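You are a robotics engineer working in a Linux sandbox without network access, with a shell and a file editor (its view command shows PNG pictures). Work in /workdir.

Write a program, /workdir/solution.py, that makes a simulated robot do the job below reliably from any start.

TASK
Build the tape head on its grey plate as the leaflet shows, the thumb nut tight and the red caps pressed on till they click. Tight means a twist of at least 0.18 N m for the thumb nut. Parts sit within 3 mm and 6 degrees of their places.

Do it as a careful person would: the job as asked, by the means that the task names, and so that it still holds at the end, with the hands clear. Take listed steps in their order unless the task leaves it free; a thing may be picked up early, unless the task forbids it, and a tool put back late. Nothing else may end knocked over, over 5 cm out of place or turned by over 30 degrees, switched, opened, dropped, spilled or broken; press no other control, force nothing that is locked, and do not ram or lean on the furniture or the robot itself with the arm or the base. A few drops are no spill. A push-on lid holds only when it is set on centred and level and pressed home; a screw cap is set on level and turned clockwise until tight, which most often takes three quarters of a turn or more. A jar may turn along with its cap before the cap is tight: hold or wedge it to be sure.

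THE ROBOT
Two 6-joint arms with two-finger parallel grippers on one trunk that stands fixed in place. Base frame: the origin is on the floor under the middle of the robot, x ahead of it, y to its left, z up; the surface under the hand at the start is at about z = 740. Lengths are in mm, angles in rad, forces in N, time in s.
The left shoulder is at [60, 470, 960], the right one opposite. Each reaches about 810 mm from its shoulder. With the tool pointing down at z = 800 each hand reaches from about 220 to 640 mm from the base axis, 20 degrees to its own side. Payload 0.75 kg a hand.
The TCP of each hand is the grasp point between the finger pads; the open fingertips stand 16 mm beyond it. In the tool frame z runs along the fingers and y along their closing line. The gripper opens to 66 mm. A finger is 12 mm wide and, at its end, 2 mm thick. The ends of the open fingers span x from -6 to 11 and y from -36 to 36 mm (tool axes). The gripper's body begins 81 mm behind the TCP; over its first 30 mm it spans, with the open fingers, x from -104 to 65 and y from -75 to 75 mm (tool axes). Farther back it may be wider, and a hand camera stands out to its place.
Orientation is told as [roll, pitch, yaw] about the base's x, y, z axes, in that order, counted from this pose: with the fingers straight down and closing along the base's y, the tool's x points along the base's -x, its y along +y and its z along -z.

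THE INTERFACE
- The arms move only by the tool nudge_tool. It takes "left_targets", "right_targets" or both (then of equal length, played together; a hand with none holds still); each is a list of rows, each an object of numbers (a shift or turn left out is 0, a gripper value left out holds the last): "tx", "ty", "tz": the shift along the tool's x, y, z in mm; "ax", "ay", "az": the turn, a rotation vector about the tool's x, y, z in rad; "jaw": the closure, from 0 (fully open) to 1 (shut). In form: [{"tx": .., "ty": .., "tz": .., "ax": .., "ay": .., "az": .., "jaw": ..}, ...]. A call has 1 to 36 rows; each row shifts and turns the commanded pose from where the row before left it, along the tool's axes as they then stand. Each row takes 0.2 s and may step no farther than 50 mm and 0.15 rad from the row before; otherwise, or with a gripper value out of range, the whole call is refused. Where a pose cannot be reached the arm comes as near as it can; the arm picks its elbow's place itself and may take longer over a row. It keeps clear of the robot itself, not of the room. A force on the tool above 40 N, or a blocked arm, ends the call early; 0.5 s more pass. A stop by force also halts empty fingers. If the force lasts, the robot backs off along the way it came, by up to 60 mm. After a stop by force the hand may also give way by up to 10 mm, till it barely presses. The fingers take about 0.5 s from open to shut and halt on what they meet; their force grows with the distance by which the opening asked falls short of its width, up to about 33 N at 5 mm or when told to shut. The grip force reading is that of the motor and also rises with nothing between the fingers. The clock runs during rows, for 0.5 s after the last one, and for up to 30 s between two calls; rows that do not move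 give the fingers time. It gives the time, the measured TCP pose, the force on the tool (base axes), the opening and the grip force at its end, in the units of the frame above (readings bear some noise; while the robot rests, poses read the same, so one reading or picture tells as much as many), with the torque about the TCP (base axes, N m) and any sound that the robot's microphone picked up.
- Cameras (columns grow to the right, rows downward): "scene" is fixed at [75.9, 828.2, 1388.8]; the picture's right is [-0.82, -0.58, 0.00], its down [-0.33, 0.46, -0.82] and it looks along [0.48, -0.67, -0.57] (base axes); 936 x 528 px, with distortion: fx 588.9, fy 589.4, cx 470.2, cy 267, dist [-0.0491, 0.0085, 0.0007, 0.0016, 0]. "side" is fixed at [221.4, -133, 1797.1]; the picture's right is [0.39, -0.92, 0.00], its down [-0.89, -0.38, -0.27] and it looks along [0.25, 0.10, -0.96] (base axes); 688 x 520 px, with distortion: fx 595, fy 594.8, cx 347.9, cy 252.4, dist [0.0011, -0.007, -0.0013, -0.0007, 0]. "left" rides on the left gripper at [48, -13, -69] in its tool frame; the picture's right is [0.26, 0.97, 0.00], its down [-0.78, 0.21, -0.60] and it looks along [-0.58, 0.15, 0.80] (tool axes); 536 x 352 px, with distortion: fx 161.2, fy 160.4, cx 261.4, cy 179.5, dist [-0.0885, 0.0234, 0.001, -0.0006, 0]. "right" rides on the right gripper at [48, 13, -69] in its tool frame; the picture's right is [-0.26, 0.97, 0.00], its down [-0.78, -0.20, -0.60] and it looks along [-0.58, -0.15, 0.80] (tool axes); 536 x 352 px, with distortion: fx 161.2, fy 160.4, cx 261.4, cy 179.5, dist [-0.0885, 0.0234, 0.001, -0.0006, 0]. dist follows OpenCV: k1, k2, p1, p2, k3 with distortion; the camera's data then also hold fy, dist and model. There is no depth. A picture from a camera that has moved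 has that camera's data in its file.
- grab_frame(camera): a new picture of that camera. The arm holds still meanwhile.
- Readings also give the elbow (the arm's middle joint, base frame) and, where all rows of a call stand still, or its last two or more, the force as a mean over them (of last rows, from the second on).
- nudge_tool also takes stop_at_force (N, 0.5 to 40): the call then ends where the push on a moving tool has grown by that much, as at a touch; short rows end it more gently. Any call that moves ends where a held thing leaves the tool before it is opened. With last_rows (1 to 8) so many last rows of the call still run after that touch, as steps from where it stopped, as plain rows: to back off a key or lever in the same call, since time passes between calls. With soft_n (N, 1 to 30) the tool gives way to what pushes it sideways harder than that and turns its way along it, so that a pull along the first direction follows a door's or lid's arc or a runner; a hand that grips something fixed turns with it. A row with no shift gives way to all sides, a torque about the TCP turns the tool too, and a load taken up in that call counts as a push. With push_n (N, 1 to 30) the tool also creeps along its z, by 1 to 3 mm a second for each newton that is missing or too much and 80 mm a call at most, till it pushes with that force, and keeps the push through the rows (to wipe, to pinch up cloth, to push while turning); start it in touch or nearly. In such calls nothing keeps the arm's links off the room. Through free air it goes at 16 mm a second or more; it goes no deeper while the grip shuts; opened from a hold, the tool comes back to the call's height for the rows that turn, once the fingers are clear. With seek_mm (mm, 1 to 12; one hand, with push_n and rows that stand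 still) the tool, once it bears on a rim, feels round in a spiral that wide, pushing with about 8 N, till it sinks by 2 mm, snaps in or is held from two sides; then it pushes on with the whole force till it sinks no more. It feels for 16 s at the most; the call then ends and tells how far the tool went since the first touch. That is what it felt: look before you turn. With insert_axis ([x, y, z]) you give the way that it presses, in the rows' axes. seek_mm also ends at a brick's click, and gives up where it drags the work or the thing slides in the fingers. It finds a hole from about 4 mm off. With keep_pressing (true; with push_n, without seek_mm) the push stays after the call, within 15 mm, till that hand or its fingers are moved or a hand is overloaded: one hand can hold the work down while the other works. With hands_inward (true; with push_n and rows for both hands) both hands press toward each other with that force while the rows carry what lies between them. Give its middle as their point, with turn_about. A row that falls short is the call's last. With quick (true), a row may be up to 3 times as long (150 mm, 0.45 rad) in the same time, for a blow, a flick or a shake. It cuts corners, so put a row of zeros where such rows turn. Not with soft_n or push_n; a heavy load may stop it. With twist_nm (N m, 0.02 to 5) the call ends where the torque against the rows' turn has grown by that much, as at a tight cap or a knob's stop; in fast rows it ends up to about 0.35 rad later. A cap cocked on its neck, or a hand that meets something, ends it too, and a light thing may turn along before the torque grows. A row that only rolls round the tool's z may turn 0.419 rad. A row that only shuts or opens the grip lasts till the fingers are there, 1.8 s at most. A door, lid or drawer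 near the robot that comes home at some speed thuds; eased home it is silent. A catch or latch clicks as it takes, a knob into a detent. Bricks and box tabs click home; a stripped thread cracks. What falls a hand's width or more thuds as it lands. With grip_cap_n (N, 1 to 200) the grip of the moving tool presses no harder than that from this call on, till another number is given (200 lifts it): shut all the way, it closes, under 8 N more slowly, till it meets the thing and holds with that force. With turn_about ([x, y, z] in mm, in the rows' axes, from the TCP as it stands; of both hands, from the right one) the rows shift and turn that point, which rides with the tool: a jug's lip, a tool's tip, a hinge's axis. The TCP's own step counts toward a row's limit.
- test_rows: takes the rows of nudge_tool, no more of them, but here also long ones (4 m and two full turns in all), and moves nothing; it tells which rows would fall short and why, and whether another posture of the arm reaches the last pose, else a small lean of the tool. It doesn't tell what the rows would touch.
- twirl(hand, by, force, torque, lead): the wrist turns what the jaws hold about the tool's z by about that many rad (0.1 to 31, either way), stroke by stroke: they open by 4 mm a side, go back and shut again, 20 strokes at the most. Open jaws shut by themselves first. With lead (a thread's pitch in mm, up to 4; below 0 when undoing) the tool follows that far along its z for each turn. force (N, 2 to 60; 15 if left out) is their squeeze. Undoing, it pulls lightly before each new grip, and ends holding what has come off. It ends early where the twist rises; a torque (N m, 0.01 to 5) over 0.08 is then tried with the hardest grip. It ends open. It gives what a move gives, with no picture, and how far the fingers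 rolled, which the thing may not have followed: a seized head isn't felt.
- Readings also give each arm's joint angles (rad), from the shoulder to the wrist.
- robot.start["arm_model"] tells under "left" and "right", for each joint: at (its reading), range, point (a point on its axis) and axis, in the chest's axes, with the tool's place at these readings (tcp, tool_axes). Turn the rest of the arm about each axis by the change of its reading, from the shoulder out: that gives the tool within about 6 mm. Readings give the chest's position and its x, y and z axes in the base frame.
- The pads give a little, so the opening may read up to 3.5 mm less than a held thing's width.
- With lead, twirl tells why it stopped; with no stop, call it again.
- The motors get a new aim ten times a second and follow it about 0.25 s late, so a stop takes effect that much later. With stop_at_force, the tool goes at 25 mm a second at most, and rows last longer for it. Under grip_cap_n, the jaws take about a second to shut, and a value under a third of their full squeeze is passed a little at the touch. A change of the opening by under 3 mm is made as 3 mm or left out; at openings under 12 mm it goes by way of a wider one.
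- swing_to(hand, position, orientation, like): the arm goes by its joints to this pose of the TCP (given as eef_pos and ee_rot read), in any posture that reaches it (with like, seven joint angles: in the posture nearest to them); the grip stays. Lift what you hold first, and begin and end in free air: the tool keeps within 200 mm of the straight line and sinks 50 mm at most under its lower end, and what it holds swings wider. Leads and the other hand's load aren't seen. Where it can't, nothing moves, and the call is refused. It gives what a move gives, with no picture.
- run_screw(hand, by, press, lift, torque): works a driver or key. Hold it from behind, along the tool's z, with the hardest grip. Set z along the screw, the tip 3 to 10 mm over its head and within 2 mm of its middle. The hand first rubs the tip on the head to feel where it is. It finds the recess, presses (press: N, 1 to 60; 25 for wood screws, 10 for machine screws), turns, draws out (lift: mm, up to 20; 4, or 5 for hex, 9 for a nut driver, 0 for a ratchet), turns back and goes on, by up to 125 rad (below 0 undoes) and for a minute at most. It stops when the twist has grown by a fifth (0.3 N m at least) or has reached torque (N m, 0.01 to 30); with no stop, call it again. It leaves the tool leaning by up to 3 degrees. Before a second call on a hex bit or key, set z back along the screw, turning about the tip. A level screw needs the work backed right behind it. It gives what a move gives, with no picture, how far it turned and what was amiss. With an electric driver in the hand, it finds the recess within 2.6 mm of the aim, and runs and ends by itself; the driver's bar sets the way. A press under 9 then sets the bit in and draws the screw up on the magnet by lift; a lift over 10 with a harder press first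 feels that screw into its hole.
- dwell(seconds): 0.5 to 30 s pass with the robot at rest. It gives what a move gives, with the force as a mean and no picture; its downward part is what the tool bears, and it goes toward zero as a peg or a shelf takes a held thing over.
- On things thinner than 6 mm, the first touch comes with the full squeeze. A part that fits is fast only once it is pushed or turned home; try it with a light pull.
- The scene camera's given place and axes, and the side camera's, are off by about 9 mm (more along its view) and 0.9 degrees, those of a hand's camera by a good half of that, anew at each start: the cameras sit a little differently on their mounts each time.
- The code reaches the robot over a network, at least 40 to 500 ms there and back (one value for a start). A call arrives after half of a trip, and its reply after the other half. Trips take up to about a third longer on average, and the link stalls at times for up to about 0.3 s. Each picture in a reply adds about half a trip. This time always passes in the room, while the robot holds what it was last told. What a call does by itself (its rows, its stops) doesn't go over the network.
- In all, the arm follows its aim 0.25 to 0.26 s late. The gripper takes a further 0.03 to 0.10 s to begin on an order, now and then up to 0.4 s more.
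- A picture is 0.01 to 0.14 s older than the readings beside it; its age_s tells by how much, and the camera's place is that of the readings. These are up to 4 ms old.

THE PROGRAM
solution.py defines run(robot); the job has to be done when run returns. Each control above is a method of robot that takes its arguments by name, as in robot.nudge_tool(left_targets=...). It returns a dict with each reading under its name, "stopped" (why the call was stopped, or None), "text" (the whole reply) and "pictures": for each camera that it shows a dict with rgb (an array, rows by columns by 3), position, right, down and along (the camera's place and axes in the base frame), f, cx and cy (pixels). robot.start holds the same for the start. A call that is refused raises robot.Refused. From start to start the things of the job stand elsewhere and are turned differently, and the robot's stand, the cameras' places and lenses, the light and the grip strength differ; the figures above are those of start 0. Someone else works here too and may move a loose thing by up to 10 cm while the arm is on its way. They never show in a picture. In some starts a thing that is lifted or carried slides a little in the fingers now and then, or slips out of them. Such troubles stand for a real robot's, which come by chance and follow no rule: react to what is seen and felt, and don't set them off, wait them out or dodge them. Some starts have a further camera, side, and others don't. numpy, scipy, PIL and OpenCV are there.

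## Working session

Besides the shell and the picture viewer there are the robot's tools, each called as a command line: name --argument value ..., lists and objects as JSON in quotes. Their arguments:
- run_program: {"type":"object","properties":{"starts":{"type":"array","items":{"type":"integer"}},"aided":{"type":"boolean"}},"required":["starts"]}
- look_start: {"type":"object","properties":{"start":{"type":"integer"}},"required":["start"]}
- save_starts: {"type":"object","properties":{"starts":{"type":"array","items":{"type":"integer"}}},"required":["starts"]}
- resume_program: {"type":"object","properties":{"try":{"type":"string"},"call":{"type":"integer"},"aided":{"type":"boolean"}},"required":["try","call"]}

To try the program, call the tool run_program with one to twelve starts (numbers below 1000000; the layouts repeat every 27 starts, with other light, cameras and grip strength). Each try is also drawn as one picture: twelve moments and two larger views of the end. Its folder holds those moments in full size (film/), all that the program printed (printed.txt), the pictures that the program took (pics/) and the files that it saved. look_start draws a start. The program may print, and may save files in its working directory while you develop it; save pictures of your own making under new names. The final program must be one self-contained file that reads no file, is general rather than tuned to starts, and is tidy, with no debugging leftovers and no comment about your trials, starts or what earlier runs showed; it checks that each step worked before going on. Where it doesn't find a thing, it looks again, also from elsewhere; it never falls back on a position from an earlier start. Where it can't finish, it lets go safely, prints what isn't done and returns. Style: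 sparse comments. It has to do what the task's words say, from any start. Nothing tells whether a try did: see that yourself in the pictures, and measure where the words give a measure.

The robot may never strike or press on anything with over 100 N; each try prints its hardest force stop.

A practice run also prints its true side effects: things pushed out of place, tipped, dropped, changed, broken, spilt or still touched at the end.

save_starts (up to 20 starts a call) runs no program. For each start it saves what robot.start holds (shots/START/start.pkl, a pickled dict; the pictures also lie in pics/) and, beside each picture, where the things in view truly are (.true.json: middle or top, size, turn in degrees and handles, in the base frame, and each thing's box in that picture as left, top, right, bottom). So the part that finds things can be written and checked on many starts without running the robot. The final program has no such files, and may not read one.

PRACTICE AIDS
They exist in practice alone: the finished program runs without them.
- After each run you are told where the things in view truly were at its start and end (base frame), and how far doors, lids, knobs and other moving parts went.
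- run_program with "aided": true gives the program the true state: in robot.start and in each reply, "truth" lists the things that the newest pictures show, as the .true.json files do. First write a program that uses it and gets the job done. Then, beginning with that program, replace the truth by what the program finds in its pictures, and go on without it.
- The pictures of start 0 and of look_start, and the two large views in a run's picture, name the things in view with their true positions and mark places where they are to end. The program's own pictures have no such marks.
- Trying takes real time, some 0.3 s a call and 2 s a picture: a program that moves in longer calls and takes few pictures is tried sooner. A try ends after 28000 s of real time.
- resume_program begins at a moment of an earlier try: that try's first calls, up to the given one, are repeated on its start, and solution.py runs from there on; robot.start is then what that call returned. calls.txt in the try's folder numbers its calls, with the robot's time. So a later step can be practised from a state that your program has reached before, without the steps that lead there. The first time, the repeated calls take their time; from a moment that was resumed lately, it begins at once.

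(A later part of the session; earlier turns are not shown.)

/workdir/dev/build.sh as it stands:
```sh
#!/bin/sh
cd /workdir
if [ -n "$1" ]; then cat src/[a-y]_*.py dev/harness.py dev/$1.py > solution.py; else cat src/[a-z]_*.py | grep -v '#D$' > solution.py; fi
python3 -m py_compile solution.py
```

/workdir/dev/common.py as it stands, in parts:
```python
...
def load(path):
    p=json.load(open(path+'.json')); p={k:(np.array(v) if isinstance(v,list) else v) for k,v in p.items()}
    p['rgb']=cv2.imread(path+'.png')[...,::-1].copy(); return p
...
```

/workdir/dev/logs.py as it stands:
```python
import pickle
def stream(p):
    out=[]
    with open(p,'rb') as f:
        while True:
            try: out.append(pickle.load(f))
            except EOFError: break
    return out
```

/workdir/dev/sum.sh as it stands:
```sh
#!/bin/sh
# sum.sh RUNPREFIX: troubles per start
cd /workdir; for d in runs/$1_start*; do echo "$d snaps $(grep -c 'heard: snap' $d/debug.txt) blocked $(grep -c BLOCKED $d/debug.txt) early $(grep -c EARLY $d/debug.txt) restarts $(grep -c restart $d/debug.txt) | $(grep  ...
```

```bash
cd /workdir; sh dev/sum.sh 038; grep -h SLID runs/038*/debug.txt | sort | uniq -c | head -20; grep -h settled runs/038*/debug.txt | awk '{print $2}' | sort -n | awk '{a[NR]=$1} END{print NR, a[int(NR*.5)], a[int(NR*.9)], a[int(NR*.99)], a[NR]}'; grep -h settled runs/038*/debug.txt | awk '{print $4}' | sort -n | awk '{a[NR]=$1} END{print NR, a[int(NR*.5)], a[int(NR*.9)], a[int(NR*.99)], a[NR]}'; cat dev/nut.py; cd dev; python3 nut.py $(cd ../runs; ls -d 038_start*)
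```

```text
runs/038_start173 snaps 3 blocked 2 early 1 restarts 0 | 
runs/038_start180 snaps 3 blocked 3 early 1 restarts 0 | 
runs/038_start200 snaps 3 blocked 2 early 2 restarts 0 | 
runs/038_start210 snaps 3 blocked 0 early 0 restarts 0 | TROUBLE Retry('it is not where it was');
runs/038_start270 snaps 3 blocked 3 early 0 restarts 0 | 
runs/038_start272 snaps 3 blocked 1 early 0 restarts 0 | TROUBLE Retry('it is not where it was');
runs/038_start281 snaps 3 blocked 0 early 0 restarts 0 | 
runs/038_start297 snaps 3 blocked 3 early 0 restarts 2 | TROUBLE Retry('there is none within reach');
runs/038_start299 snaps 3 blocked 1 early 1 restarts 0 | TROUBLE Stopped('stopped in row 5 (right hand): the held thing left th;TUMBLED thumb nut [ 591.05 -227.14   15.84] tilt 1.58;TUMBLED thumb nut [ 590.68 -227.34   16.55] tilt 1.56;TUMBLED thumb nut [ 588.86 -230.01   -1.19] tilt 0.02;TUMBLED thumb nut [388.93   8.63  -0.85] tilt 0.01;
runs/038_start308 snaps 3 blocked 5 early 1 restarts 0 | 
runs/038_start324 snaps 3 blocked 0 early 0 restarts 0 | TROUBLE Retry('there is none within reach');
runs/038_start335 snaps 3 blocked 1 early 4 restarts 0 | 
      1 SLID brake ring 25 81
      1 SLID brake ring 30 80
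      1 SLID brake ring 59 79
      1 SLID felt wiper 39 82
      1 SLID red cap 11 37
      1 SLID red cap 15 43
      1 SLID red cap 16 35
      1 SLID red cap 2 33
      1 SLID red cap 6 40
      1 SLID red cap 9 36
      1 SLID tape roll 47 69
      1 SLID thumb nut 35 53
506 0.60 0.97 1.38 1.70
506 0.91 1.25 1.93 3.00
import sys
for run in sys.argv[1:]:
    o=[]
    for l in open(f'/workdir/runs/{run}/debug.txt'):
        w=l.replace('[',' ').replace(']',' ').split()
        if not w: continue
        if w[0]=='regrip': o.append('| R(%.1f,%.1f)z%.0f'%(float(w[1]),float(w[2]),float(w[4]))+(' t%.0f e%.2f'%((float(w[5])**2+float(w[6])**2)**.5,float(w[8])) if len(w)>8 else ''))
        elif w[0]=='stroke': o.append('S%.2f(%.1f,%.1f,%.0f)w%.0f'%tuple(map(float,w[1:6])))
        elif w[0]=='check': o.append(w[1]+('/'+w[3] if float(w[3])<27.5 else ''))
        elif 'torque grew' in l: o.append('STOP'+w[5])
        elif 'stopped in' in l or 'out of reach' in l or w[0]=='TROUBLE': o.append('!'+l[-70:].strip())
    print(run,' '.join(o)[:1300])
038_start173 | R(0.1,-0.6)z92 t4 e0.41 S0.07(1.1,-0.5,14)w28 | R(0.6,-0.3)z92 t7 e0.44 S0.03(1.1,-0.5,15)w29 | R(0.4,0.4)z91 t8 e0.40 S0.04(1.0,-1.1,14)w29 | R(0.1,0.2)z90 t3 e0.42 S0.06(1.0,-0.7,17)w28 | R(-0.6,0.3)z89 t1 e0.45 S0.08(-0.7,-1.4,10)w28 | R(-1.2,-0.6)z88 t6 e0.44 S0.06(1.0,-0.6,12)w29 | R(-0.2,-0.3)z87 t2 e0.45 S0.02(0.3,-1.2,13)w29 | R(0.1,-0.3)z86 t2 e0.43 S0.17(1.0,-1.2,13)w28 | R(-0.5,-0.4)z85 t5 e0.45 STOP3 | R(-0.3,0.2)z85 t1 e0.45 0.31 0.39 0.39 0.45
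038_start180 | R(0.1,-0.3)z92 t1 e0.86 S0.06(1.0,-0.4,13)w28 | R(-0.4,0.2)z92 t4 e0.86 S0.02(0.3,0.2,15)w28 | R(-0.4,-0.6)z91 t5 e0.87 S0.06(1.6,0.0,14)w29 | R(-0.1,-0.7)z90 t3 e0.86 S0.01(1.0,-0.3,14)w29 | R(-0.2,-0.7)z89 t1 e0.87 S0.07(0.8,-0.1,15)w28 | R(0.4,-0.2)z88 t2 e0.86 S0.09(0.5,-0.2,14)w28 | R(0.1,0.2)z87 t2 e0.87 S0.06(0.0,0.1,15)w29 | R(0.1,-0.3)z86 t2 e0.86 S0.14(0.8,-0.9,13)w29 | R(0.5,0.1)z86 t3 e0.87 STOP3 | R(-0.4,0.1)z86 t1 e0.87 0.27 0.28 0.31 0.34
038_start200 | R(-0.0,0.1)z92 t3 e0.43 S0.06(0.3,-0.6,14)w28 | R(1.1,-0.8)z92 t7 e0.41 S0.03(1.3,-0.5,14)w28 | R(-0.1,0.1)z91 t1 e0.42 S-0.01(0.5,-0.7,14)w29 | R(0.2,0.2)z91 t4 e0.43 S0.03(0.5,-0.7,13)w29 | R(0.2,0.5)z90 t2 e0.41 S0.06(0.3,-0.9,15)w28 | R(0.3,-0.3)z89 t7 e0.43 S0.05(1.1,-0.8,15)w28 | R(-0.1,0.0)z87 t3 e0.43 S0.08(0.4,-1.5,15)w29 | R(0.4,-0.3)z87 t3 e0.42 S0.01(1.1,-1.2,15)w29 | R(-0.6,-0.3)z87 t2 e0.43 STOP3 | R(0.6,0.5)z86 t2 e0.42 0.32 0.27 0.34 0.34
038_start210 | R(-0.1,0.3)z93 t1 e1.18 S0.09(-0.1,0.1,13)w28 | R(0.2,0.5)z92 t2 e1.18 S0.01(-0.6,0.2,14)w28 | R(-0.1,-0.1)z91 t4 e1.18 S0.04(-0.1,0.0,14)w29 | R(0.1,-0.5)z90 t3 e1.18 S0.04(-0.7,0.0,13)w29 | R(0.2,0.2)z90 t3 e1.18 S0.05(-0.1,0.1,15)w28 | R(0.4,-0.4)z89 t3 e1.18 S0.02(0.8,0.0,14)w28 | R(-0.2,0.2)z88 t1 e1.18 S0.02(-0.1,0.0,14)w29 | R(0.3,-0.4)z87 t1 e1.18 S0.13(0.1,0.0,14)w29 | R(-0.4,0.5)z86 t1 e1.18 STOP4 | R(-0.1,0.1)z86 t3 e1.19 0.26 0.27 0.39 0.43 !TROUBLE Retry('it is not where it was')
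038_start270 | R(0.8,-0.3)z92 t7 e0.39 S0.02(0.6,-1.2,15)w29 | R(0.2,0.4)z92 t2 e0.35 S0.06(0.4,-1.9,16)w28 | R(-0.6,-0.3)z91 t4 e0.37 S0.02(0.9,-1.3,13)w28 | R(0.1,0.2)z90 t1 e0.35 S0.02(0.8,-2.0,14)w29 | R(0.0,-0.3)z89 t1 e0.35 S0.04(0.9,-1.5,16)w29 | R(-0.5,0.2)z88 t3 e0.36 S0.06(0.7,-2.2,13)w28 | R(0.6,0.1)z88 t6 e0.38 S0.02(0.4,-1.4,14)w28 | R(0.2,-0.3)z87 t8 e0.39 S0.12(0.2,-1.9,14)w29 | R(-0.0,-0.0)z86 t2 e0.37 STOP3 | R(0.4,0.2)z86 t3 e0.37 0.08 0.03 0.11 0.22 0.25 0.28 0.33
038_start272 !TROUBLE Retry('it is not where it was') | R(0.1,-0.0)z92 t5 e0.53 S0.01(0.0,-0.6,14)w29 | R(-0.2,-0.2)z92 t3 e0.50 S0.06(1.2,-0.5,17)w28 | R(0.8,-0.3)z91 t1 e0.51 S0.02(0.7,-0.2,14)w28 | R(-0.4,-0.1)z90 t2 e0.52 S0.02(-0.1,-0.5,15)w29 | R(-0.6,0.3)z89 t5 e0.51 S0.01(0.3,-0.9,19)w28 | R(-0.1,-0.2)z89 t3 e0.52 S0.04(0.0,-0.3,16)w28 | R(0.6,-0.6)z88 t5 e0.52 S0.09(1.5,-0.2,13)w29 | R(-0.3,0.2)z87 t5 e0.51 S0.07(0.6,-0.9,14)w29 | R(0.0,0.2)z86 t5 e0.53 STOP5 | R(0.9,-0.1)z86 t3 e0.52 0.19 0.32 0.29 0.31
038_start281 | R(-1.0,0.2)z92 t5 e0.43 S0.07(-0.4,-1.0,13)w28 | R(-0.1,-0.4)z92 t1 e0.42 S0.03(0.9,-0.6,14)w29 | R(-0.1,0.3)z91 t3 e0.43 S0.08(0.7,-1.0,15)w29 | R(-0.9,0.9)z90 t3 e0.44 S0.07(-1.1,-1.1,13)w28 | R(0.4,-0.3)z89 t6 e0.43 S0.05(0.8,-0.6,14)w28 | R(0.6,-0.3)z88 t3 e0.43 S0.01(1.5,-0.3,14)w29 | R(0.5,-0.1)z88 t4 e0.43 S0.03(0.1,-1.0,15)w29 | R(0.3,-0.5)z87 t5 e0.42 S0.10(0.8,-0.8,15)w28 | R(0.7,0.2)z85 t4 e0.43 STOP4 | R(0.2,0.7)z86 t5 e0.42 0.29 0.32 0.37 0.40
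038_start297 | R(0.7,0.1)z92 t1 e0.39 S0.03(0.0,-1.2,13)w29 | R(-0.0,0.3)z92 t2 e0.38 S0.01(-0.1,-1.1,14)w28 | R(0.1,0.4)z91 t4 e0.35 S0.01(0.5,-1.5,14)w29 | R(-0.4,-0.2)z90 t4 e0.35 S0.05(0.6,-1.5,14)w29 | R(-0.6,-0.2)z89 t2 e0.36 S0.01(0.5,-1.8,17)w28 | R(-0.5,-0.6)z88 t2 e0.35 S0.03(0.4,-1.4,17)w29 | R(0.2,0.1)z87 t3 e0.36 S0.06(0.5,-1.4,14)w29 | R(0.6,-0.1)z86 t4 e0.37 S0.05(0.9,-1.3,14)w28 | R(-0.1,-0.4)z85 t4 e0.36 STOP6 | R(-0.3,-0.2)z85 t5 e0.40 0.31 0.40 0.36 0.37 !TROUBLE Retry('there is none within reach')
038_start299 !held thing left the tool; the commanded pose is now the measured one !eld thing left the tool; the commanded pose is now the measured one') !held thing left the tool; the commanded pose is now the measured one | R(0.2,0.1)z92 t5 e0.50 S0.04(0.6,-0.4,14)w29 | R(0.1,-0.5)z93 t2 e0.50 S0.04(0.9,-0.7,14)w28 | R(-0.3,-0.1)z91 t1 e0.50 S0.08(0.2,-0.2,15)w28 | R(-0.3,-0.3)z90 t1 e0.51 S0.08(0.8,-0.4,15)w29 | R(0.3,-0.4)z90 t4 e0.51 S0.03(0.5,-0.4,13)w29 | R(-1.0,0.1)z89 t5 e0.50 S0.04(-0.0,-0.7,16)w28 | R(-0.4,-0.4)z88 t3 e0.51 S0.10(0.6,-0.8,14)w28 | R(0.2,-0.1)z87 t2 e0.51 S0.13(-0.3,-0.7,15)w29 | R(0.2,0.1)z87 t3 e0.52 STOP4 | R(-0.2,0.7)z86 t5 e0.51 0.21 0.22 0.31 0.31
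038_start308 | R(-0.1,-0.3)z92 t1 e0.43 S0.03(1.5,-0.4,14)w28 | R(-0.2,0.1)z92 t1 e0.43 S0.04(0.3,-0.5,14)w28 | R(0.9,-0.5)z91 t3 e0.42 S0.04(1.6,-0.1,15)w28 | R(-0.8,0.5)z90 t4 e0.43 S0.01(-0.2,-0.9,14)w29 | R(-0.7,0.3)z89 t6 e0.42 S0.03(0.5,-0.8,17)w28 | R(-0.3,0.2)z88 t2 e0.42 S0.03(0.5,-1.1,14)w28 | R(-0.1,0.7)z87 t7 e0.42 S0.05(0.5,-1.0,14)w29 | R(0.2,-0.3)z86 t2 e0.42 S0.11(0.7,-0.6,15)w29 | R(0.4,-0.2)z85 t5 e0.43 STOP3 | R(0.0,-0.5)z86 t2 e0.43 0.21 0.28 0.30 0.32
038_start324 | R(-0.1,-0.4)z92 t1 e0.38 S0.05(1.1,-1.2,18)w28 | R(0.5,0.3)z92 t2 e0.36 S0.02(0.3,-1.7,15)w29 | R(-0.4,-0.5)z91 t2 e0.37 S0.04(0.4,-1.4,17)w29 | R(-0.2,0.3)z90 t1 e0.37 S0.04(0.5,-1.4,13)w28 | R(-0.2,0.1)z89 t1 e0.37 S0.08(0.4,-1.3,16)w28 | R(-0.5,-0.1)z88 t3 e0.36 S0.02(0.5,-1.7,13)w29 | R(-0.4,0.3)z87 t2 e0.38 S0.08(-0.5,-1.3,13)w29 | R(-0.1,0.2)z87 t2 e0.38 S0.11(0.7,-1.8,16)w28 | R(-0.3,-0.0)z86 t1 e0.38 STOP3 | R(0.1,-0.1)z86 t6 e0.35 0.23 0.30 0.30 0.35 !TROUBLE Retry('there is none within reach')
038_start335 | R(-0.5,0.4)z92 t1 e0.44 S0.04(0.2,-1.1,14)w29 | R(0.3,0.0)z92 t3 e0.42 S0.04(-0.1,-0.6,14)w28 | R(0.1,0.2)z91 t1 e0.42 S0.08(0.4,-0.9,17)w29 | R(0.4,-0.3)z90 t3 e0.43 S0.03(0.7,-0.8,16)w29 | R(-1.0,0.2)z89 t8 e0.47 S0.03(0.3,-0.8,16)w28 | R(0.3,-0.6)z89 t0 e0.43 S-0.01(1.1,-0.8,14)w28 | R(-0.3,0.0)z87 t3 e0.43 S0.02(0.3,-0.9,13)w29 | R(0.6,-0.3)z87 t3 e0.44 S0.03(1.6,-0.5,16)w29 | R(-0.2,0.2)z86 t2 e0.45 STOP5 | R(0.5,-0.7)z86 t5 e0.44 0.26 0.29 0.28 0.38
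```

```bash
cd /workdir && for r in 297 324; do grep -n -B8 -A22 "none within reach')" runs/038_start$r/debug.txt | cut -c1-190; echo ------; done
```

```text
293-CHECKPOINT 465 guide roller t 808.3 867.1
294-469 look right [ 0.23 -0.13  0.53  0.81  0.95  0.03] plate:98/0.97 leaflet:54/0.84 wiper:47/0.65 roller:34/0.98 roller:27/0.98 cap:38/0.90 cap:32/0.89
295-472 look right [-0.17 -0.21  0.13 -0.29 -0.41 -0.96] leaflet:34/0.61 wall:7/1.00 wiper:22/0.51 cap:54/0.96 cap:21/0.89
296-   align -3
297-475 look right [ 0.07 -0.08  0.28  0.43  0.07  0.3 ] plate:91/0.96 leaflet:53/0.82 wall:3/1.00 wiper:47/0.63 roller:35/0.98 roller:27/0.96 cap:37/0.91 cap:32/0.89
298-   align -3
299-478 look right [-0.26  0.21  0.07 -0.05 -0.35  1.81] plate:30/0.89 leaflet:22/0.87 wall:11/0.74 roller:68/0.94 cap:34/0.96
300-   align -3
301:TROUBLE Retry('there is none within reach')
302-Mishap with the guide roller: there is none within reach
303-479 look right [-0.22  0.15  0.01  0.15  0.2  -0.17] plate:30/0.95 leaflet:22/0.88 wall:11/0.74 roller:68/0.98 cap:34/0.96
304-PLAN guide roller 3.4 right 0.3 False 0.7170133182870876 (array([421.2, -10. ]), np.float64(0.0)) 0.9051343916763089
305-483 look right [-0.    0.12 -0.04  1.42 -0.51 -1.58] plate:144/0.86 leaflet:14/0.93 wiper:38/0.03 roller:62/0.98 roller:31/1.00 cap:50/0.70 cap:5/0.45
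306-486 look right [-0.01 -0.08  0.12  0.37  0.16 -1.19] plate:148/0.77 leaflet:0/0.00 wiper:23/0.00 roller:71/0.95 roller:37/0.99 cap:61/0.75
307-settled 0.54 of 0.80
308-491 look right [-0.24 -0.02  0.17  0.42 -0.56 -0.34] plate:85/0.73 leaflet:0/0.00 wiper:24/0.00 roller:56/0.83 roller:3/0.65 cap:60/0.71
309-     held [ 0.59 -0.16 -0.31  0.24 -6.09  0.  ] w 24.2 [486.35 -97.99 775.91] [([571.0, -93.0, 759.0], 0), ([484.0, -94.0, 776.0], 0)]
310-FORGET felt wiper [ 477.21 -195.49] False
311-493 look right [-0.1   0.38 -0.34  0.11  0.32  0.44] plate:63/0.69 leaflet:14/0.97 roller:56/0.83 roller:29/1.00 roller:37/0.92 hub:12/0.13 roll:13/0.81 cap:56/0.84 nut:33/0.97 disc:27/0
312-     held [ 0.63 -0.2  -0.41 -0.56 -4.49 -0.  ] w 24.2 [419.4  -10.22 779.34] [([571.0, -93.0, 759.0], 0), ([416.0, -7.0, 779.0], 1)]
313-500 look right [-0.05 -0.06  0.17 -0.26 -0.48  0.63] plate:118/0.71 leaflet:21/0.83 wall:2/0.95 roller:62/0.98 roller:52/0.99 roller:65/0.82 hub:22/0.16 roll:29/0.92 cap:51/0.80 nut:12/0
314-PLAN guide roller 2.6 left 0.6 False -1.3800974672662114 None -0.5238076840030713
315-506 look left [ 0.26 -0.13  0.32 -0.19 -0.04 -1.69] plate:122/0.86 leaflet:32/0.93 wall:0/0.00 roller:70/0.99 roller:34/0.73 roller:18/0.77 hub:41/0.24 roll:36/0.79 cap:20/0.35 cap:54/0.
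316-509 look left [-0.16  0.03 -0.05  0.13 -0.86 -0.96] plate:121/0.80 leaflet:26/0.98 roller:76/0.94 roller:34/0.94 roller:15/0.93 hub:35/0.04 roll:25/0.34 cap:38/0.73 disc:16/0.81
317-settled 0.40 of 0.80
318-514 look left [-0.15  0.13 -0.08  0.27  0.39  0.94] plate:91/0.77 leaflet:32/0.94 roller:68/0.79 roller:28/0.74 hub:37/0.07 roll:36/0.65 cap:7/0.17 cap:50/0.79 disc:30/0.90
319-     held [ 2.18  0.18  0.02 -1.45 -1.34 -0.  ] w 24.2 [422.22  -7.75 771.18] [([571.0, -93.0, 759.0], 0), ([418.0, -4.0, 772.0], 1)]
320-516 look left [ 0.66 -0.07 -0.25  0.81  2.49 -0.71] plate:140/0.89 leaflet:52/0.69 roller:68/0.50 roller:51/0.99 roll:34/0.96 nut:14/0.50 disc:35/1.00 cap:14/0.78
321-     held [ 2.34  0.21 -0.02 -1.52 -2.03  0.  ] w 24.2 [579.31  48.15 849.4 ] [([571.0, -93.0, 759.0], 0), ([575.0, 53.0, 850.0], 0)]
322-520 look left [ 0.24  0.02 -0.04  0.18  1.25 -0.71] plate:128/0.93 leaflet:32/0.80 roller:68/0.48 roller:54/0.97 roll:36/0.77 nut:11/0.67 disc:41/0.97 cap:5/0.81
323-     held [ 2.35  0.21 -0.04 -1.65 -1.43  0.  ] w 24.2 [580.77  45.65 834.4 ] [([571.0, -93.0, 759.0], 0), ([576.0, 51.0, 834.0], 1)]
------
277-CHECKPOINT 460 guide roller t 702.8 768.8
278-464 look right [ 0.17  0.11  0.5  -0.33  0.68 -0.15] plate:106/0.95 leaflet:54/0.79 wall:4/0.51 wiper:43/0.94 roller:33/0.98 roller:26/0.94 roller:14/1.00 hub:15/0.97 roll:17/0.91 cap:26
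279-467 look right [ 0.04 -0.36  0.37 -0.04  0.51  0.13] plate:23/0.92 leaflet:35/0.50 wall:5/1.00 wiper:31/0.94 roller:15/1.00 cap:47/0.97 cap:20/0.89
280-   align -3
281-470 look right [ 0.04  0.33  0.44 -1.28 -0.33  0.39] plate:106/0.96 leaflet:52/0.80 wall:4/0.46 wiper:44/0.91 roller:33/0.96 roller:26/0.94 roller:10/1.00 hub:13/0.95 roll:11/0.76 cap:26
282-   align -3
283-473 look right [-0.23  0.33  0.14  1.59  0.26  1.34] plate:41/0.80 leaflet:48/0.74 wall:12/0.71 roller:64/0.90 cap:31/0.96
284-   align -3
285:TROUBLE Retry('there is none within reach')
286-Mishap with the guide roller: there is none within reach
287-475 look right [ 0.02  0.02  0.01 -1.01  0.33  0.18] plate:44/0.86 leaflet:55/0.72 wall:13/0.74 roller:57/0.98 cap:29/0.98
288-PLAN guide roller 3.4 right 0.15 False 0.7214401544883591 (array([394.2, -10. ]), np.float64(0.0)) 1.0924914027067343
289-479 look right [ 0.18 -0.43 -0.1  -1.17 -0.89  0.33] plate:134/0.89 leaflet:19/0.84 wiper:100/0.53 roller:60/0.98 roller:18/1.00 cap:52/0.80 cap:42/0.90
290-482 look right [-0.02  0.22  0.3   1.1   0.64 -1.81] plate:143/0.82 leaflet:16/0.97 wiper:78/0.49 roller:65/0.99 roller:26/1.00 cap:59/0.74 cap:18/0.84
291-settled 0.60 of 0.91
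292-488 look right [-0.1   0.   -0.04  0.62 -0.16  0.85] plate:89/0.77 leaflet:10/0.95 wiper:91/0.53 roller:55/0.83 cap:58/0.78 cap:26/0.86 cap:27/0.81
293-     held [ 1.1  -0.06 -0.03  0.18 -8.59 -0.01] w 24.2 [487.93 -92.75 778.6 ] [([571.0, -93.0, 759.0], 0), ([485.0, -93.0, 779.0], 0)]
294-490 look right [-0.07  0.27 -0.21 -0.86  0.03 -0.  ] plate:63/0.71 leaflet:15/0.55 wall:3/0.75 roller:55/0.91 roller:67/0.97 hub:15/0.32 roll:26/0.85 cap:54/0.76 nut:12/0.73 sleeve:2/0.7
295-     held [ 1.09 -0.09 -0.03  0.17 -9.98  0.02] w 24.2 [394.92  -9.69 780.57] [([571.0, -93.0, 759.0], 0), ([392.0, -10.0, 781.0], 0)]
296-497 look right [-0.33 -0.1  -0.1   1.   -1.1  -1.4 ] plate:68/0.78 leaflet:28/0.49 wall:3/0.79 roller:59/0.98 roller:60/0.98 roller:18/0.90 hub:20/0.25 roll:45/0.87 cap:50/0.82 cap:15/1.
297-PLAN guide roller 1.9 left 0.45 False -1.7552113509482206 None -0.5236870229993823
298-503 look left [ 0.21  0.06  0.54 -1.45 -0.29 -0.56] plate:80/0.92 leaflet:29/0.94 wall:3/1.00 roller:65/0.97 roller:32/0.85 roller:9/0.52 hub:33/0.16 roll:35/0.69 cap:33/0.93 cap:29/0.71
299-506 look left [-0.02 -0.22  0.19  0.04 -0.6  -0.99] plate:89/0.87 leaflet:25/1.00 wall:0/0.00 roller:75/0.96 roller:33/0.91 hub:20/0.00 roll:19/0.87 cap:24/1.00 cap:9/0.59
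300-settled 0.78 of 1.19
301-514 look left [-0.24  0.43 -0.38 -0.63 -0.06 -0.69] plate:51/0.96 leaflet:25/1.00 wall:0/0.00 roller:68/0.86 roller:33/0.90 hub:23/0.00 roll:23/0.91 cap:19/0.56 disc:20/0.84
302-     held [-0.56 -0.01 -0.46  0.09 -2.88  0.  ] w 23.9 [393.08  -6.25 772.54] [([571.0, -93.0, 759.0], 0), ([389.0, -7.0, 773.0], 1)]
303-516 look left [ 1.36  0.06 -0.37  2.07  1.24 -0.77] plate:134/0.90 leaflet:57/0.92 roller:68/0.47 roller:50/0.94 hub:11/0.78 roll:51/0.95 nut:12/0.90 disc:44/0.97
304-     held [-0.47 -0.   -0.51  0.33 -3.29 -0.  ] w 23.9 [580.85  52.14 851.35] [([571.0, -93.0, 759.0], 0), ([577.0, 52.0, 851.0], 0)]
305-520 look left [-0.31  0.14 -0.39  0.33 -0.99  0.24] plate:129/0.95 leaflet:49/0.84 roller:68/0.54 roller:53/0.98 roller:8/1.00 hub:14/1.00 roll:54/0.97 nut:6/1.00 disc:48/0.93
306-     held [-0.36 -0.   -0.58  0.24 -3.96 -0.  ] w 23.9 [582.65  47.3  835.61] [([571.0, -93.0, 759.0], 0), ([579.0, 48.0, 835.0], 1)]
307-settled 0.65 of 0.69
------
```

```bash
cd /workdir && for r in runs/03[468]_start*; do awk -v r=$r '/CHECKPOINT/{if(n)printf "%s:%s=%d ",substr(r,6),k,n; k=$3 $4; n=0} /BLOCKED/{n++} END{if(n)printf "%s:%s=%d ",substr(r,6),k,n}' $r/debug.txt; done | tr ' ' '\n' | sed 's/.*://' | sort | uniq -c; awk '/CHECKPOINT/{k=$3 $4} k=="redcap"' runs/038_start308/debug.txt | grep -v "held\|settled" | cut -c1-150 | head -120
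```

```text
      1 brakering=1
      1 brakering=2
      2 clampdisc=1
      6 feltwiper=1
      2 feltwiper=2
      1 feltwiper=3
      7 guideroller=1
      1 guideroller=2
      2 pinchroller=1
      8 redcap=1
      5 redcap=2
      2 reelhub=1
      1 spacersleeve=2
      4 thumbnut=1
CHECKPOINT 625 red cap t 1098.2 1161.1
PLAN red cap 1.9 right 0.6 False -0.3780186374563227 None 0.8385156716743192
629 look right [ 0.01  0.07 -0.09  0.42 -0.03 -0.72] wall:11/1.00 cap:59/0.94 cap:9/0.39
632 look right [-0.14 -0.04 -0.22  0.19 -0.59 -0.33] wall:4/1.00 cap:53/0.74
SLID red cap 2 33
639 look right [-0.06  0.   -0.03  0.06 -0.27 -0.15] wall:6/1.00 cap:26/0.89
641 look right [-0.24  0.62 -0.09 -1.57  0.16 -0.06] plate:124/0.84 leaflet:54/0.66 roller:91/0.91 hub:28/0.29 disc:9/0.92 roll:13/0.74 roller:56/0.66
645 look right [-0.12  0.03 -0.21 -0.21 -0.06  0.25] plate:127/0.84 leaflet:53/0.61 roller:89/0.86 hub:25/0.24 disc:3/0.77 roll:13/0.88 roller:60/0.66
aligned [ 0.54 -0.41  0.69]
69.0 [0.94 0.12 4.15] [0.7 1.  4.1]
WIGGLE
69.0 [ 0.98 -0.43  1.82] [0.6 0.  3. ]
64 [0.51 0.94 3.69] [-1.9 -0.7  4.4]
WIGGLE
64 [1.04 0.68 4.34] [-6.1 -5.   3.6]
BLOCKED
661 look right [ 0.18  0.1   0.18 -0.49 -0.2   0.16] plate:128/0.87 leaflet:50/0.64 roller:84/0.89 hub:24/0.26 disc:4/0.93 roll:14/0.69 roller:61/0.73
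aligned [ 0.12 -0.81  0.15]
69.0 [ 1.43 -0.58  1.2 ] [-2.  -3.   3.6]
64 [1.65 1.1  5.07] [-9.4 -9.   3.8]
WIGGLE
64 [0.74 0.85 3.24] [-4.  -4.7  3.6]
BLOCKED
674 look right [-0.18 -0.05  0.12  0.32 -0.17 -0.01] plate:128/0.85 leaflet:52/0.62 roller:85/0.91 hub:24/0.26 disc:4/1.00 roll:14/0.75 roller:61/0.76
aligned [-0.05 -0.8  -0.39]
69.0 [0.79 0.38 1.33] [-3.9 -3.7  3.1]
64 [0.44 0.84 1.44] [ 0.  -1.4  3.1]
62.5 [0.43 0.64 2.59] [-3.  -3.3  3. ]
   <682 nudge_tool> heard: snap
press 6 [500.9   23.16  80.58] [-4.1 -4.8  7.7]
686 look right [-0.28  0.05 -0.44 -0.15 -0.72 -0.07] plate:140/0.87 leaflet:76/0.67 roller:83/0.96 hub:31/0.44 disc:17/0.84 roll:23/0.78 roller:56/0.6
seated [-0.07  0.07  0.09 -0.2  -0.02 -0.  ] 55 0.86
CHECKPOINT 686 red cap t 1098.2 1263.8
PLAN red cap 3.3 right 0.3 False 0.6901994612153647 (array([416.1, -70. ]), np.float64(0.0)) 0.8433941549729579
690 look right [ 0.58 -0.03 -0.25  0.6   0.02 -1.21] plate:91/0.85 leaflet:11/1.00 roller:30/0.78 cap:54/0.91
693 look right [ 0.17 -0.05 -0.02  0.21  0.54  0.07] plate:85/0.68 leaflet:0/0.00 roller:56/0.80 cap:62/0.85
699 look right [-0.07 -0.16 -0.3   0.18 -0.12  0.22] plate:61/0.63 leaflet:8/0.93 roller:22/0.89 cap:41/0.85
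701 look right [ 0.12  0.4   0.1  -0.36  0.1  -0.7 ] plate:25/0.34 leaflet:4/1.00 roller:37/0.95 disc:5/0.95 roller:33/0.89 cap:41/0.79 cap:30/0.80
708 look right [-0.16 -0.1  -0.32 -0.52 -0.64  0.38] plate:52/0.75 leaflet:16/1.00 roller:46/0.93 hub:4/0.00 nut:14/0.20 disc:18/0.93 sleeve:1/1.00 ro
PLAN red cap 1.7 left 0.6 False -1.380160565158574 None -0.52901413673683
714 look left [-0.06  0.37  0.17 -0.51  0.98 -0.85] plate:56/0.93 leaflet:31/0.87 wall:0/0.00 roller:48/0.99 hub:20/0.67 disc:25/0.95 roll:8/0.55 cap:
717 look left [ 0.03  0.03 -0.12 -1.42 -0.31  0.59] plate:35/1.00 leaflet:31/0.99 wall:0/0.00 roller:7/0.08 hub:12/0.00 cap:54/0.87 cap:10/0.42
723 look left [-0.09  0.17  0.02 -0.47  0.18  0.18] plate:38/1.00 leaflet:31/0.99 wall:0/0.00 roller:13/0.47 hub:15/0.06 disc:14/0.67 roll:0/0.00 cap:
725 look left [ 0.13  0.23 -0.41 -0.53  1.52 -0.51] plate:102/0.87 leaflet:29/0.69 hub:7/1.00 nut:7/0.50 disc:42/1.00 roll:43/1.00 roller:63/0.63 roll
729 look left [ 0.3   0.11 -0.08 -0.3  -0.41  1.05] plate:79/0.86 leaflet:23/0.94 roller:17/0.14 hub:11/1.00 disc:47/0.90 roll:55/0.80 roller:65/0.61 
aligned [-0.33  0.02 -0.36]
69.0 [-0.12 -1.06  0.96] [ 2.5 -2.6  4.5]
64 [ 1.36 -0.21  4.05] [ 4.2 -3.5  3.8]
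WIGGLE
64 [ 1.53 -0.36  3.34] [-3.3  4.1  2.4]
BLOCKED
738 look left [ 0.21 -0.11 -0.29  0.04  0.28  0.16] plate:79/0.86 leaflet:22/0.89 roller:18/0.40 hub:11/1.00 disc:48/0.85 roll:55/0.80 roller:65/0.73 
aligned [-0.59 -0.54 -1.82]
69.0 [ 0.08 -0.95  0.93] [-13.2  11.4   2.9]
64 [1.43 0.08 0.5 ] [-7.8  7.5  2.3]
62.5 [1.35 0.15 1.59] [-7.3  7.4  1.6]
press 6 [578.14  52.57  81.34] [-5.5  4.9 10.4]
   <750 nudge_tool> heard: snap
press 11 [578.89  52.44  80.57] [-2.8  2.  15.1]
754 look left [-0.15 -0.15 -0.67 -0.04  0.04 -0.43] plate:63/0.93 leaflet:25/0.95 roller:18/0.87 hub:11/1.00 disc:47/0.90 roll:53/0.91 roller:54/0.60 
seated [ 0.07  0.01  0.44 -0.16  0.15 -0.  ] 53 0.92
CHECKPOINT 754 red cap t 1382.2 1313.1
PLAN red cap 4.8 right 0.8 False 0.5834953754644391 None 0.265715814819886
760 look right [-0.53  1.06  0.37 -3.14 -0.61  1.96] leaflet:72/0.85 wall:11/1.00 cap:56/0.88
763 look right [-0.17  0.49 -0.38 -0.2  -0.95 -1.22] leaflet:58/0.69 wall:9/1.00 cap:47/0.77
768 look right [-0.28  0.2  -0.12 -0.14 -1.05  0.12] leaflet:55/0.89 wall:8/1.00 cap:28/0.93
770 look right [0.59 0.23 0.01 1.25 1.18 1.84] plate:74/0.95 leaflet:55/0.71 wall:10/1.00 hub:18/0.53 nut:8/1.00 disc:44/0.98 sleeve:5/0.56 roll:24/0.
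774 look right [ 0.4  -0.02 -0.07 -0.45 -0.13  1.12] plate:60/1.00 leaflet:53/0.74 wall:11/0.95 roller:17/0.79 hub:17/0.57 nut:10/0.45 disc:47/0.95 sl
aligned [-0.44 -0.25 -0.33]
69.0 [ 0.8  -0.76  1.42] [-7.  -6.6  3.4]
64 [ 1.38 -0.28  2.7 ] [-4.7 -5.   4.6]
62.5 [ 1.19 -0.08  3.  ] [2.3 1.7 4. ]
press 6 [569.51 -21.6   81.9 ] [-2.7 -4.4  8.2]
   <781 nudge_tool> heard: snap
press 11 [570.22 -21.47  81.03] [-0.2 -2.1 15.8]
785 look right [-0.3  -0.07 -0.29  0.55 -0.42  0.12] plate:50/1.00 leaflet:50/0.74 wall:10/1.00 roller:10/1.00 hub:18/0.53 disc:47/0.95 roll:24/0.88 r
seated [ 0.05 -0.03  0.34  0.15  0.07  0.  ] 48 0.87
```

```bash
cd /workdir/dev && cat > t69.py <<'E'
from lib import *
run,name=sys.argv[1],sys.argv[2]; last=None
with open(f'/workdir/runs/{run}/log.pkl','rb') as f:
    i=-1
    while True:
        try: n,k,r=pickle.load(f)
        except EOFError: break
        i+=1
        for t in r.get('truth') or []:
            if t['name']==name and (t['centre'],t['tilt'])!=last: last=(t['centre'],t['tilt']); print(i,n,last,t.get('turn'),t.get('yaw'))
E
python3 t69.py 038_start297 'felt wiper' | head; grep -n "wiper" ../runs/038_start297/debug.txt | grep -o "^[0-9]*:[0-9]* look [a-z]*\|wiper:[0-9/.]*\|FORGET.*\|try felt.*" | paste -s | cut -c1-2500; cat crop.py
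```

```text
0 start ([476.0, -191.0, 763.0], 0) None -97.0
705 nudge_tool ([477.0, -190.0, 786.0], 0) None -97.0
707 nudge_tool ([491.0, -27.0, 805.0], 1) None -89.0
709 nudge_tool ([496.0, -28.0, 799.0], 1) None -90.0
710 nudge_tool ([495.0, -27.0, 794.0], 0) None -90.0
711 nudge_tool ([495.0, -26.0, 791.0], 0) None -89.0
713 nudge_tool ([497.0, -26.0, 792.0], 0) None -90.0
714 nudge_tool ([495.0, -28.0, 789.0], 1) None -89.0
715 nudge_tool ([495.0, -27.0, 789.0], 1) None -89.0
716 nudge_tool ([494.0, -26.0, 789.0], 1) None -89.0
try felt wiper [ 489.  -201.9    0. ] 73 0.77 -18 0.0	try felt wiper [ 540.  -147.9    0. ] 73 0.42 -28 0.0	24:20 look right	wiper:45/0.50	28:23 look right	wiper:25/0.36	33:31 look left	wiper:12/0.71	41:46 look left	wiper:38/0.76	43:50 look left	wiper:14/0.64	62:70 look left	wiper:22/0.68	71:86 look left	wiper:59/0.66	73:90 look left	wiper:54/0.72	101:123 look left	wiper:47/0.66	110:137 look left	wiper:23/0.78	112:141 look left	wiper:14/0.81	172:248 look left	wiper:23/0.90	173:251 look left	wiper:25/0.90	177:258 look left	wiper:62/0.70	179:262 look left	wiper:44/0.69	192:280 look left	wiper:36/0.80	196:286 look right	wiper:53/0.58	197:289 look right	wiper:62/0.64	199:294 look right	wiper:29/0.82	205:309 look left	wiper:28/0.92	206:312 look left	wiper:31/0.92	210:319 look left	wiper:12/0.72	221:336 look left	wiper:33/0.70	269:437 look right	wiper:18/0.07	294:469 look right	wiper:47/0.65	295:472 look right	wiper:22/0.51	297:475 look right	wiper:47/0.63	305:483 look right	wiper:38/0.03	306:486 look right	wiper:23/0.00	308:491 look right	wiper:24/0.00	FORGET felt wiper [ 477.21 -195.49] False	try felt wiper [ 480.  -201.9    0. ] 37 0.87 54 0.0	382:607 look left	wiper:44/0.80	386:614 look left	wiper:51/0.93	388:618 look left	wiper:32/0.87	398:628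 look left	wiper:36/0.91	444:697 look right	wiper:106/0.92	445:700 look right	wiper:125/0.91	447:706 look right	wiper:107/0.85	449:708 look right	wiper:103/0.70	451:712 look right	wiper:103/0.66	461:727 look right	wiper:103/0.63	470:737 look right	wiper:103/0.66	481:750 look right	wiper:73/0.90	483:752 look right	wiper:56/0.88
"""crop.py RUN NAME n n n ...: zoomed crops round a thing"""
import sys; sys.path.insert(0,'/workdir/dev')
from lib import *
run,name=sys.argv[1:3]; tiles=[]
for n,W,A,V,T in scenes(run,set(map(int,sys.argv[3:]))):
    t=[t for t in T if name in t['name']]
    if not t: say(n,'not in view'); continue
    t=min(t,key=lambda t:norm(t['c']-A.tool0[:3,3])); c=carry(inv(A.cam0),t['c']); u=V.pixels(c); h=int(max(20,161*max(t['size'])*1.1/c[2]))
    im=cv2.getRectSubPix(np.clip(V.rgb,0,255).astype(np.uint8),(2*h,2*h),tuple(map(float,u)))[::-1,::-1,::-1]
    im=cv2.resize(im,(320,320),interpolation=cv2.INTER_CUBIC); cv2.putText(im,f"{n} tilt {t['tilt']}",(4,18),0,.6,(255,255,255),2); tiles.append(im)
while len(tiles)%4: tiles.append(np.zeros_like(tiles[0]))
cv2.imwrite('/tmp/m.png',np.vstack([np.hstack(tiles[i:i+4]) for i in range(0,len(tiles),4)]))
```

View /workdir/runs/038_start297/o0483.jpg

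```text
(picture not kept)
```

```bash
cd /workdir && sh dev/build.sh && cp solution.py dev/final_039.py && cp -r src /tmp/src_039 && md5sum solution.py && wc -l solution.py && awk 'length>120' solution.py | wc -l && grep -n "print(" solution.py && grep -n "#" solution.py | grep -v "# -----" ; python3 -m pyflakes solution.py 2>/dev/null
```

```text
e00beb908b7ebace8a29ed96fd99a896  solution.py
1622 solution.py
0
1591:                print(f'Mishap with the {site.kind.name}: {error}')
1608:                print('Could not clear the hand:', trouble)
1610:        print('Not done: ' + ', '.join(undone) if undone else 'The tape head is built.')
1621:        print('Stopped:', trouble)
616:        # The joints' offsets turn the tool by degrees but shift it by millimetres only.
1108:# From the plate's middle: the arm's side, the tool's place, its heading and its lean.
1273:    # ---- planning
1334:    # ---- handling
```

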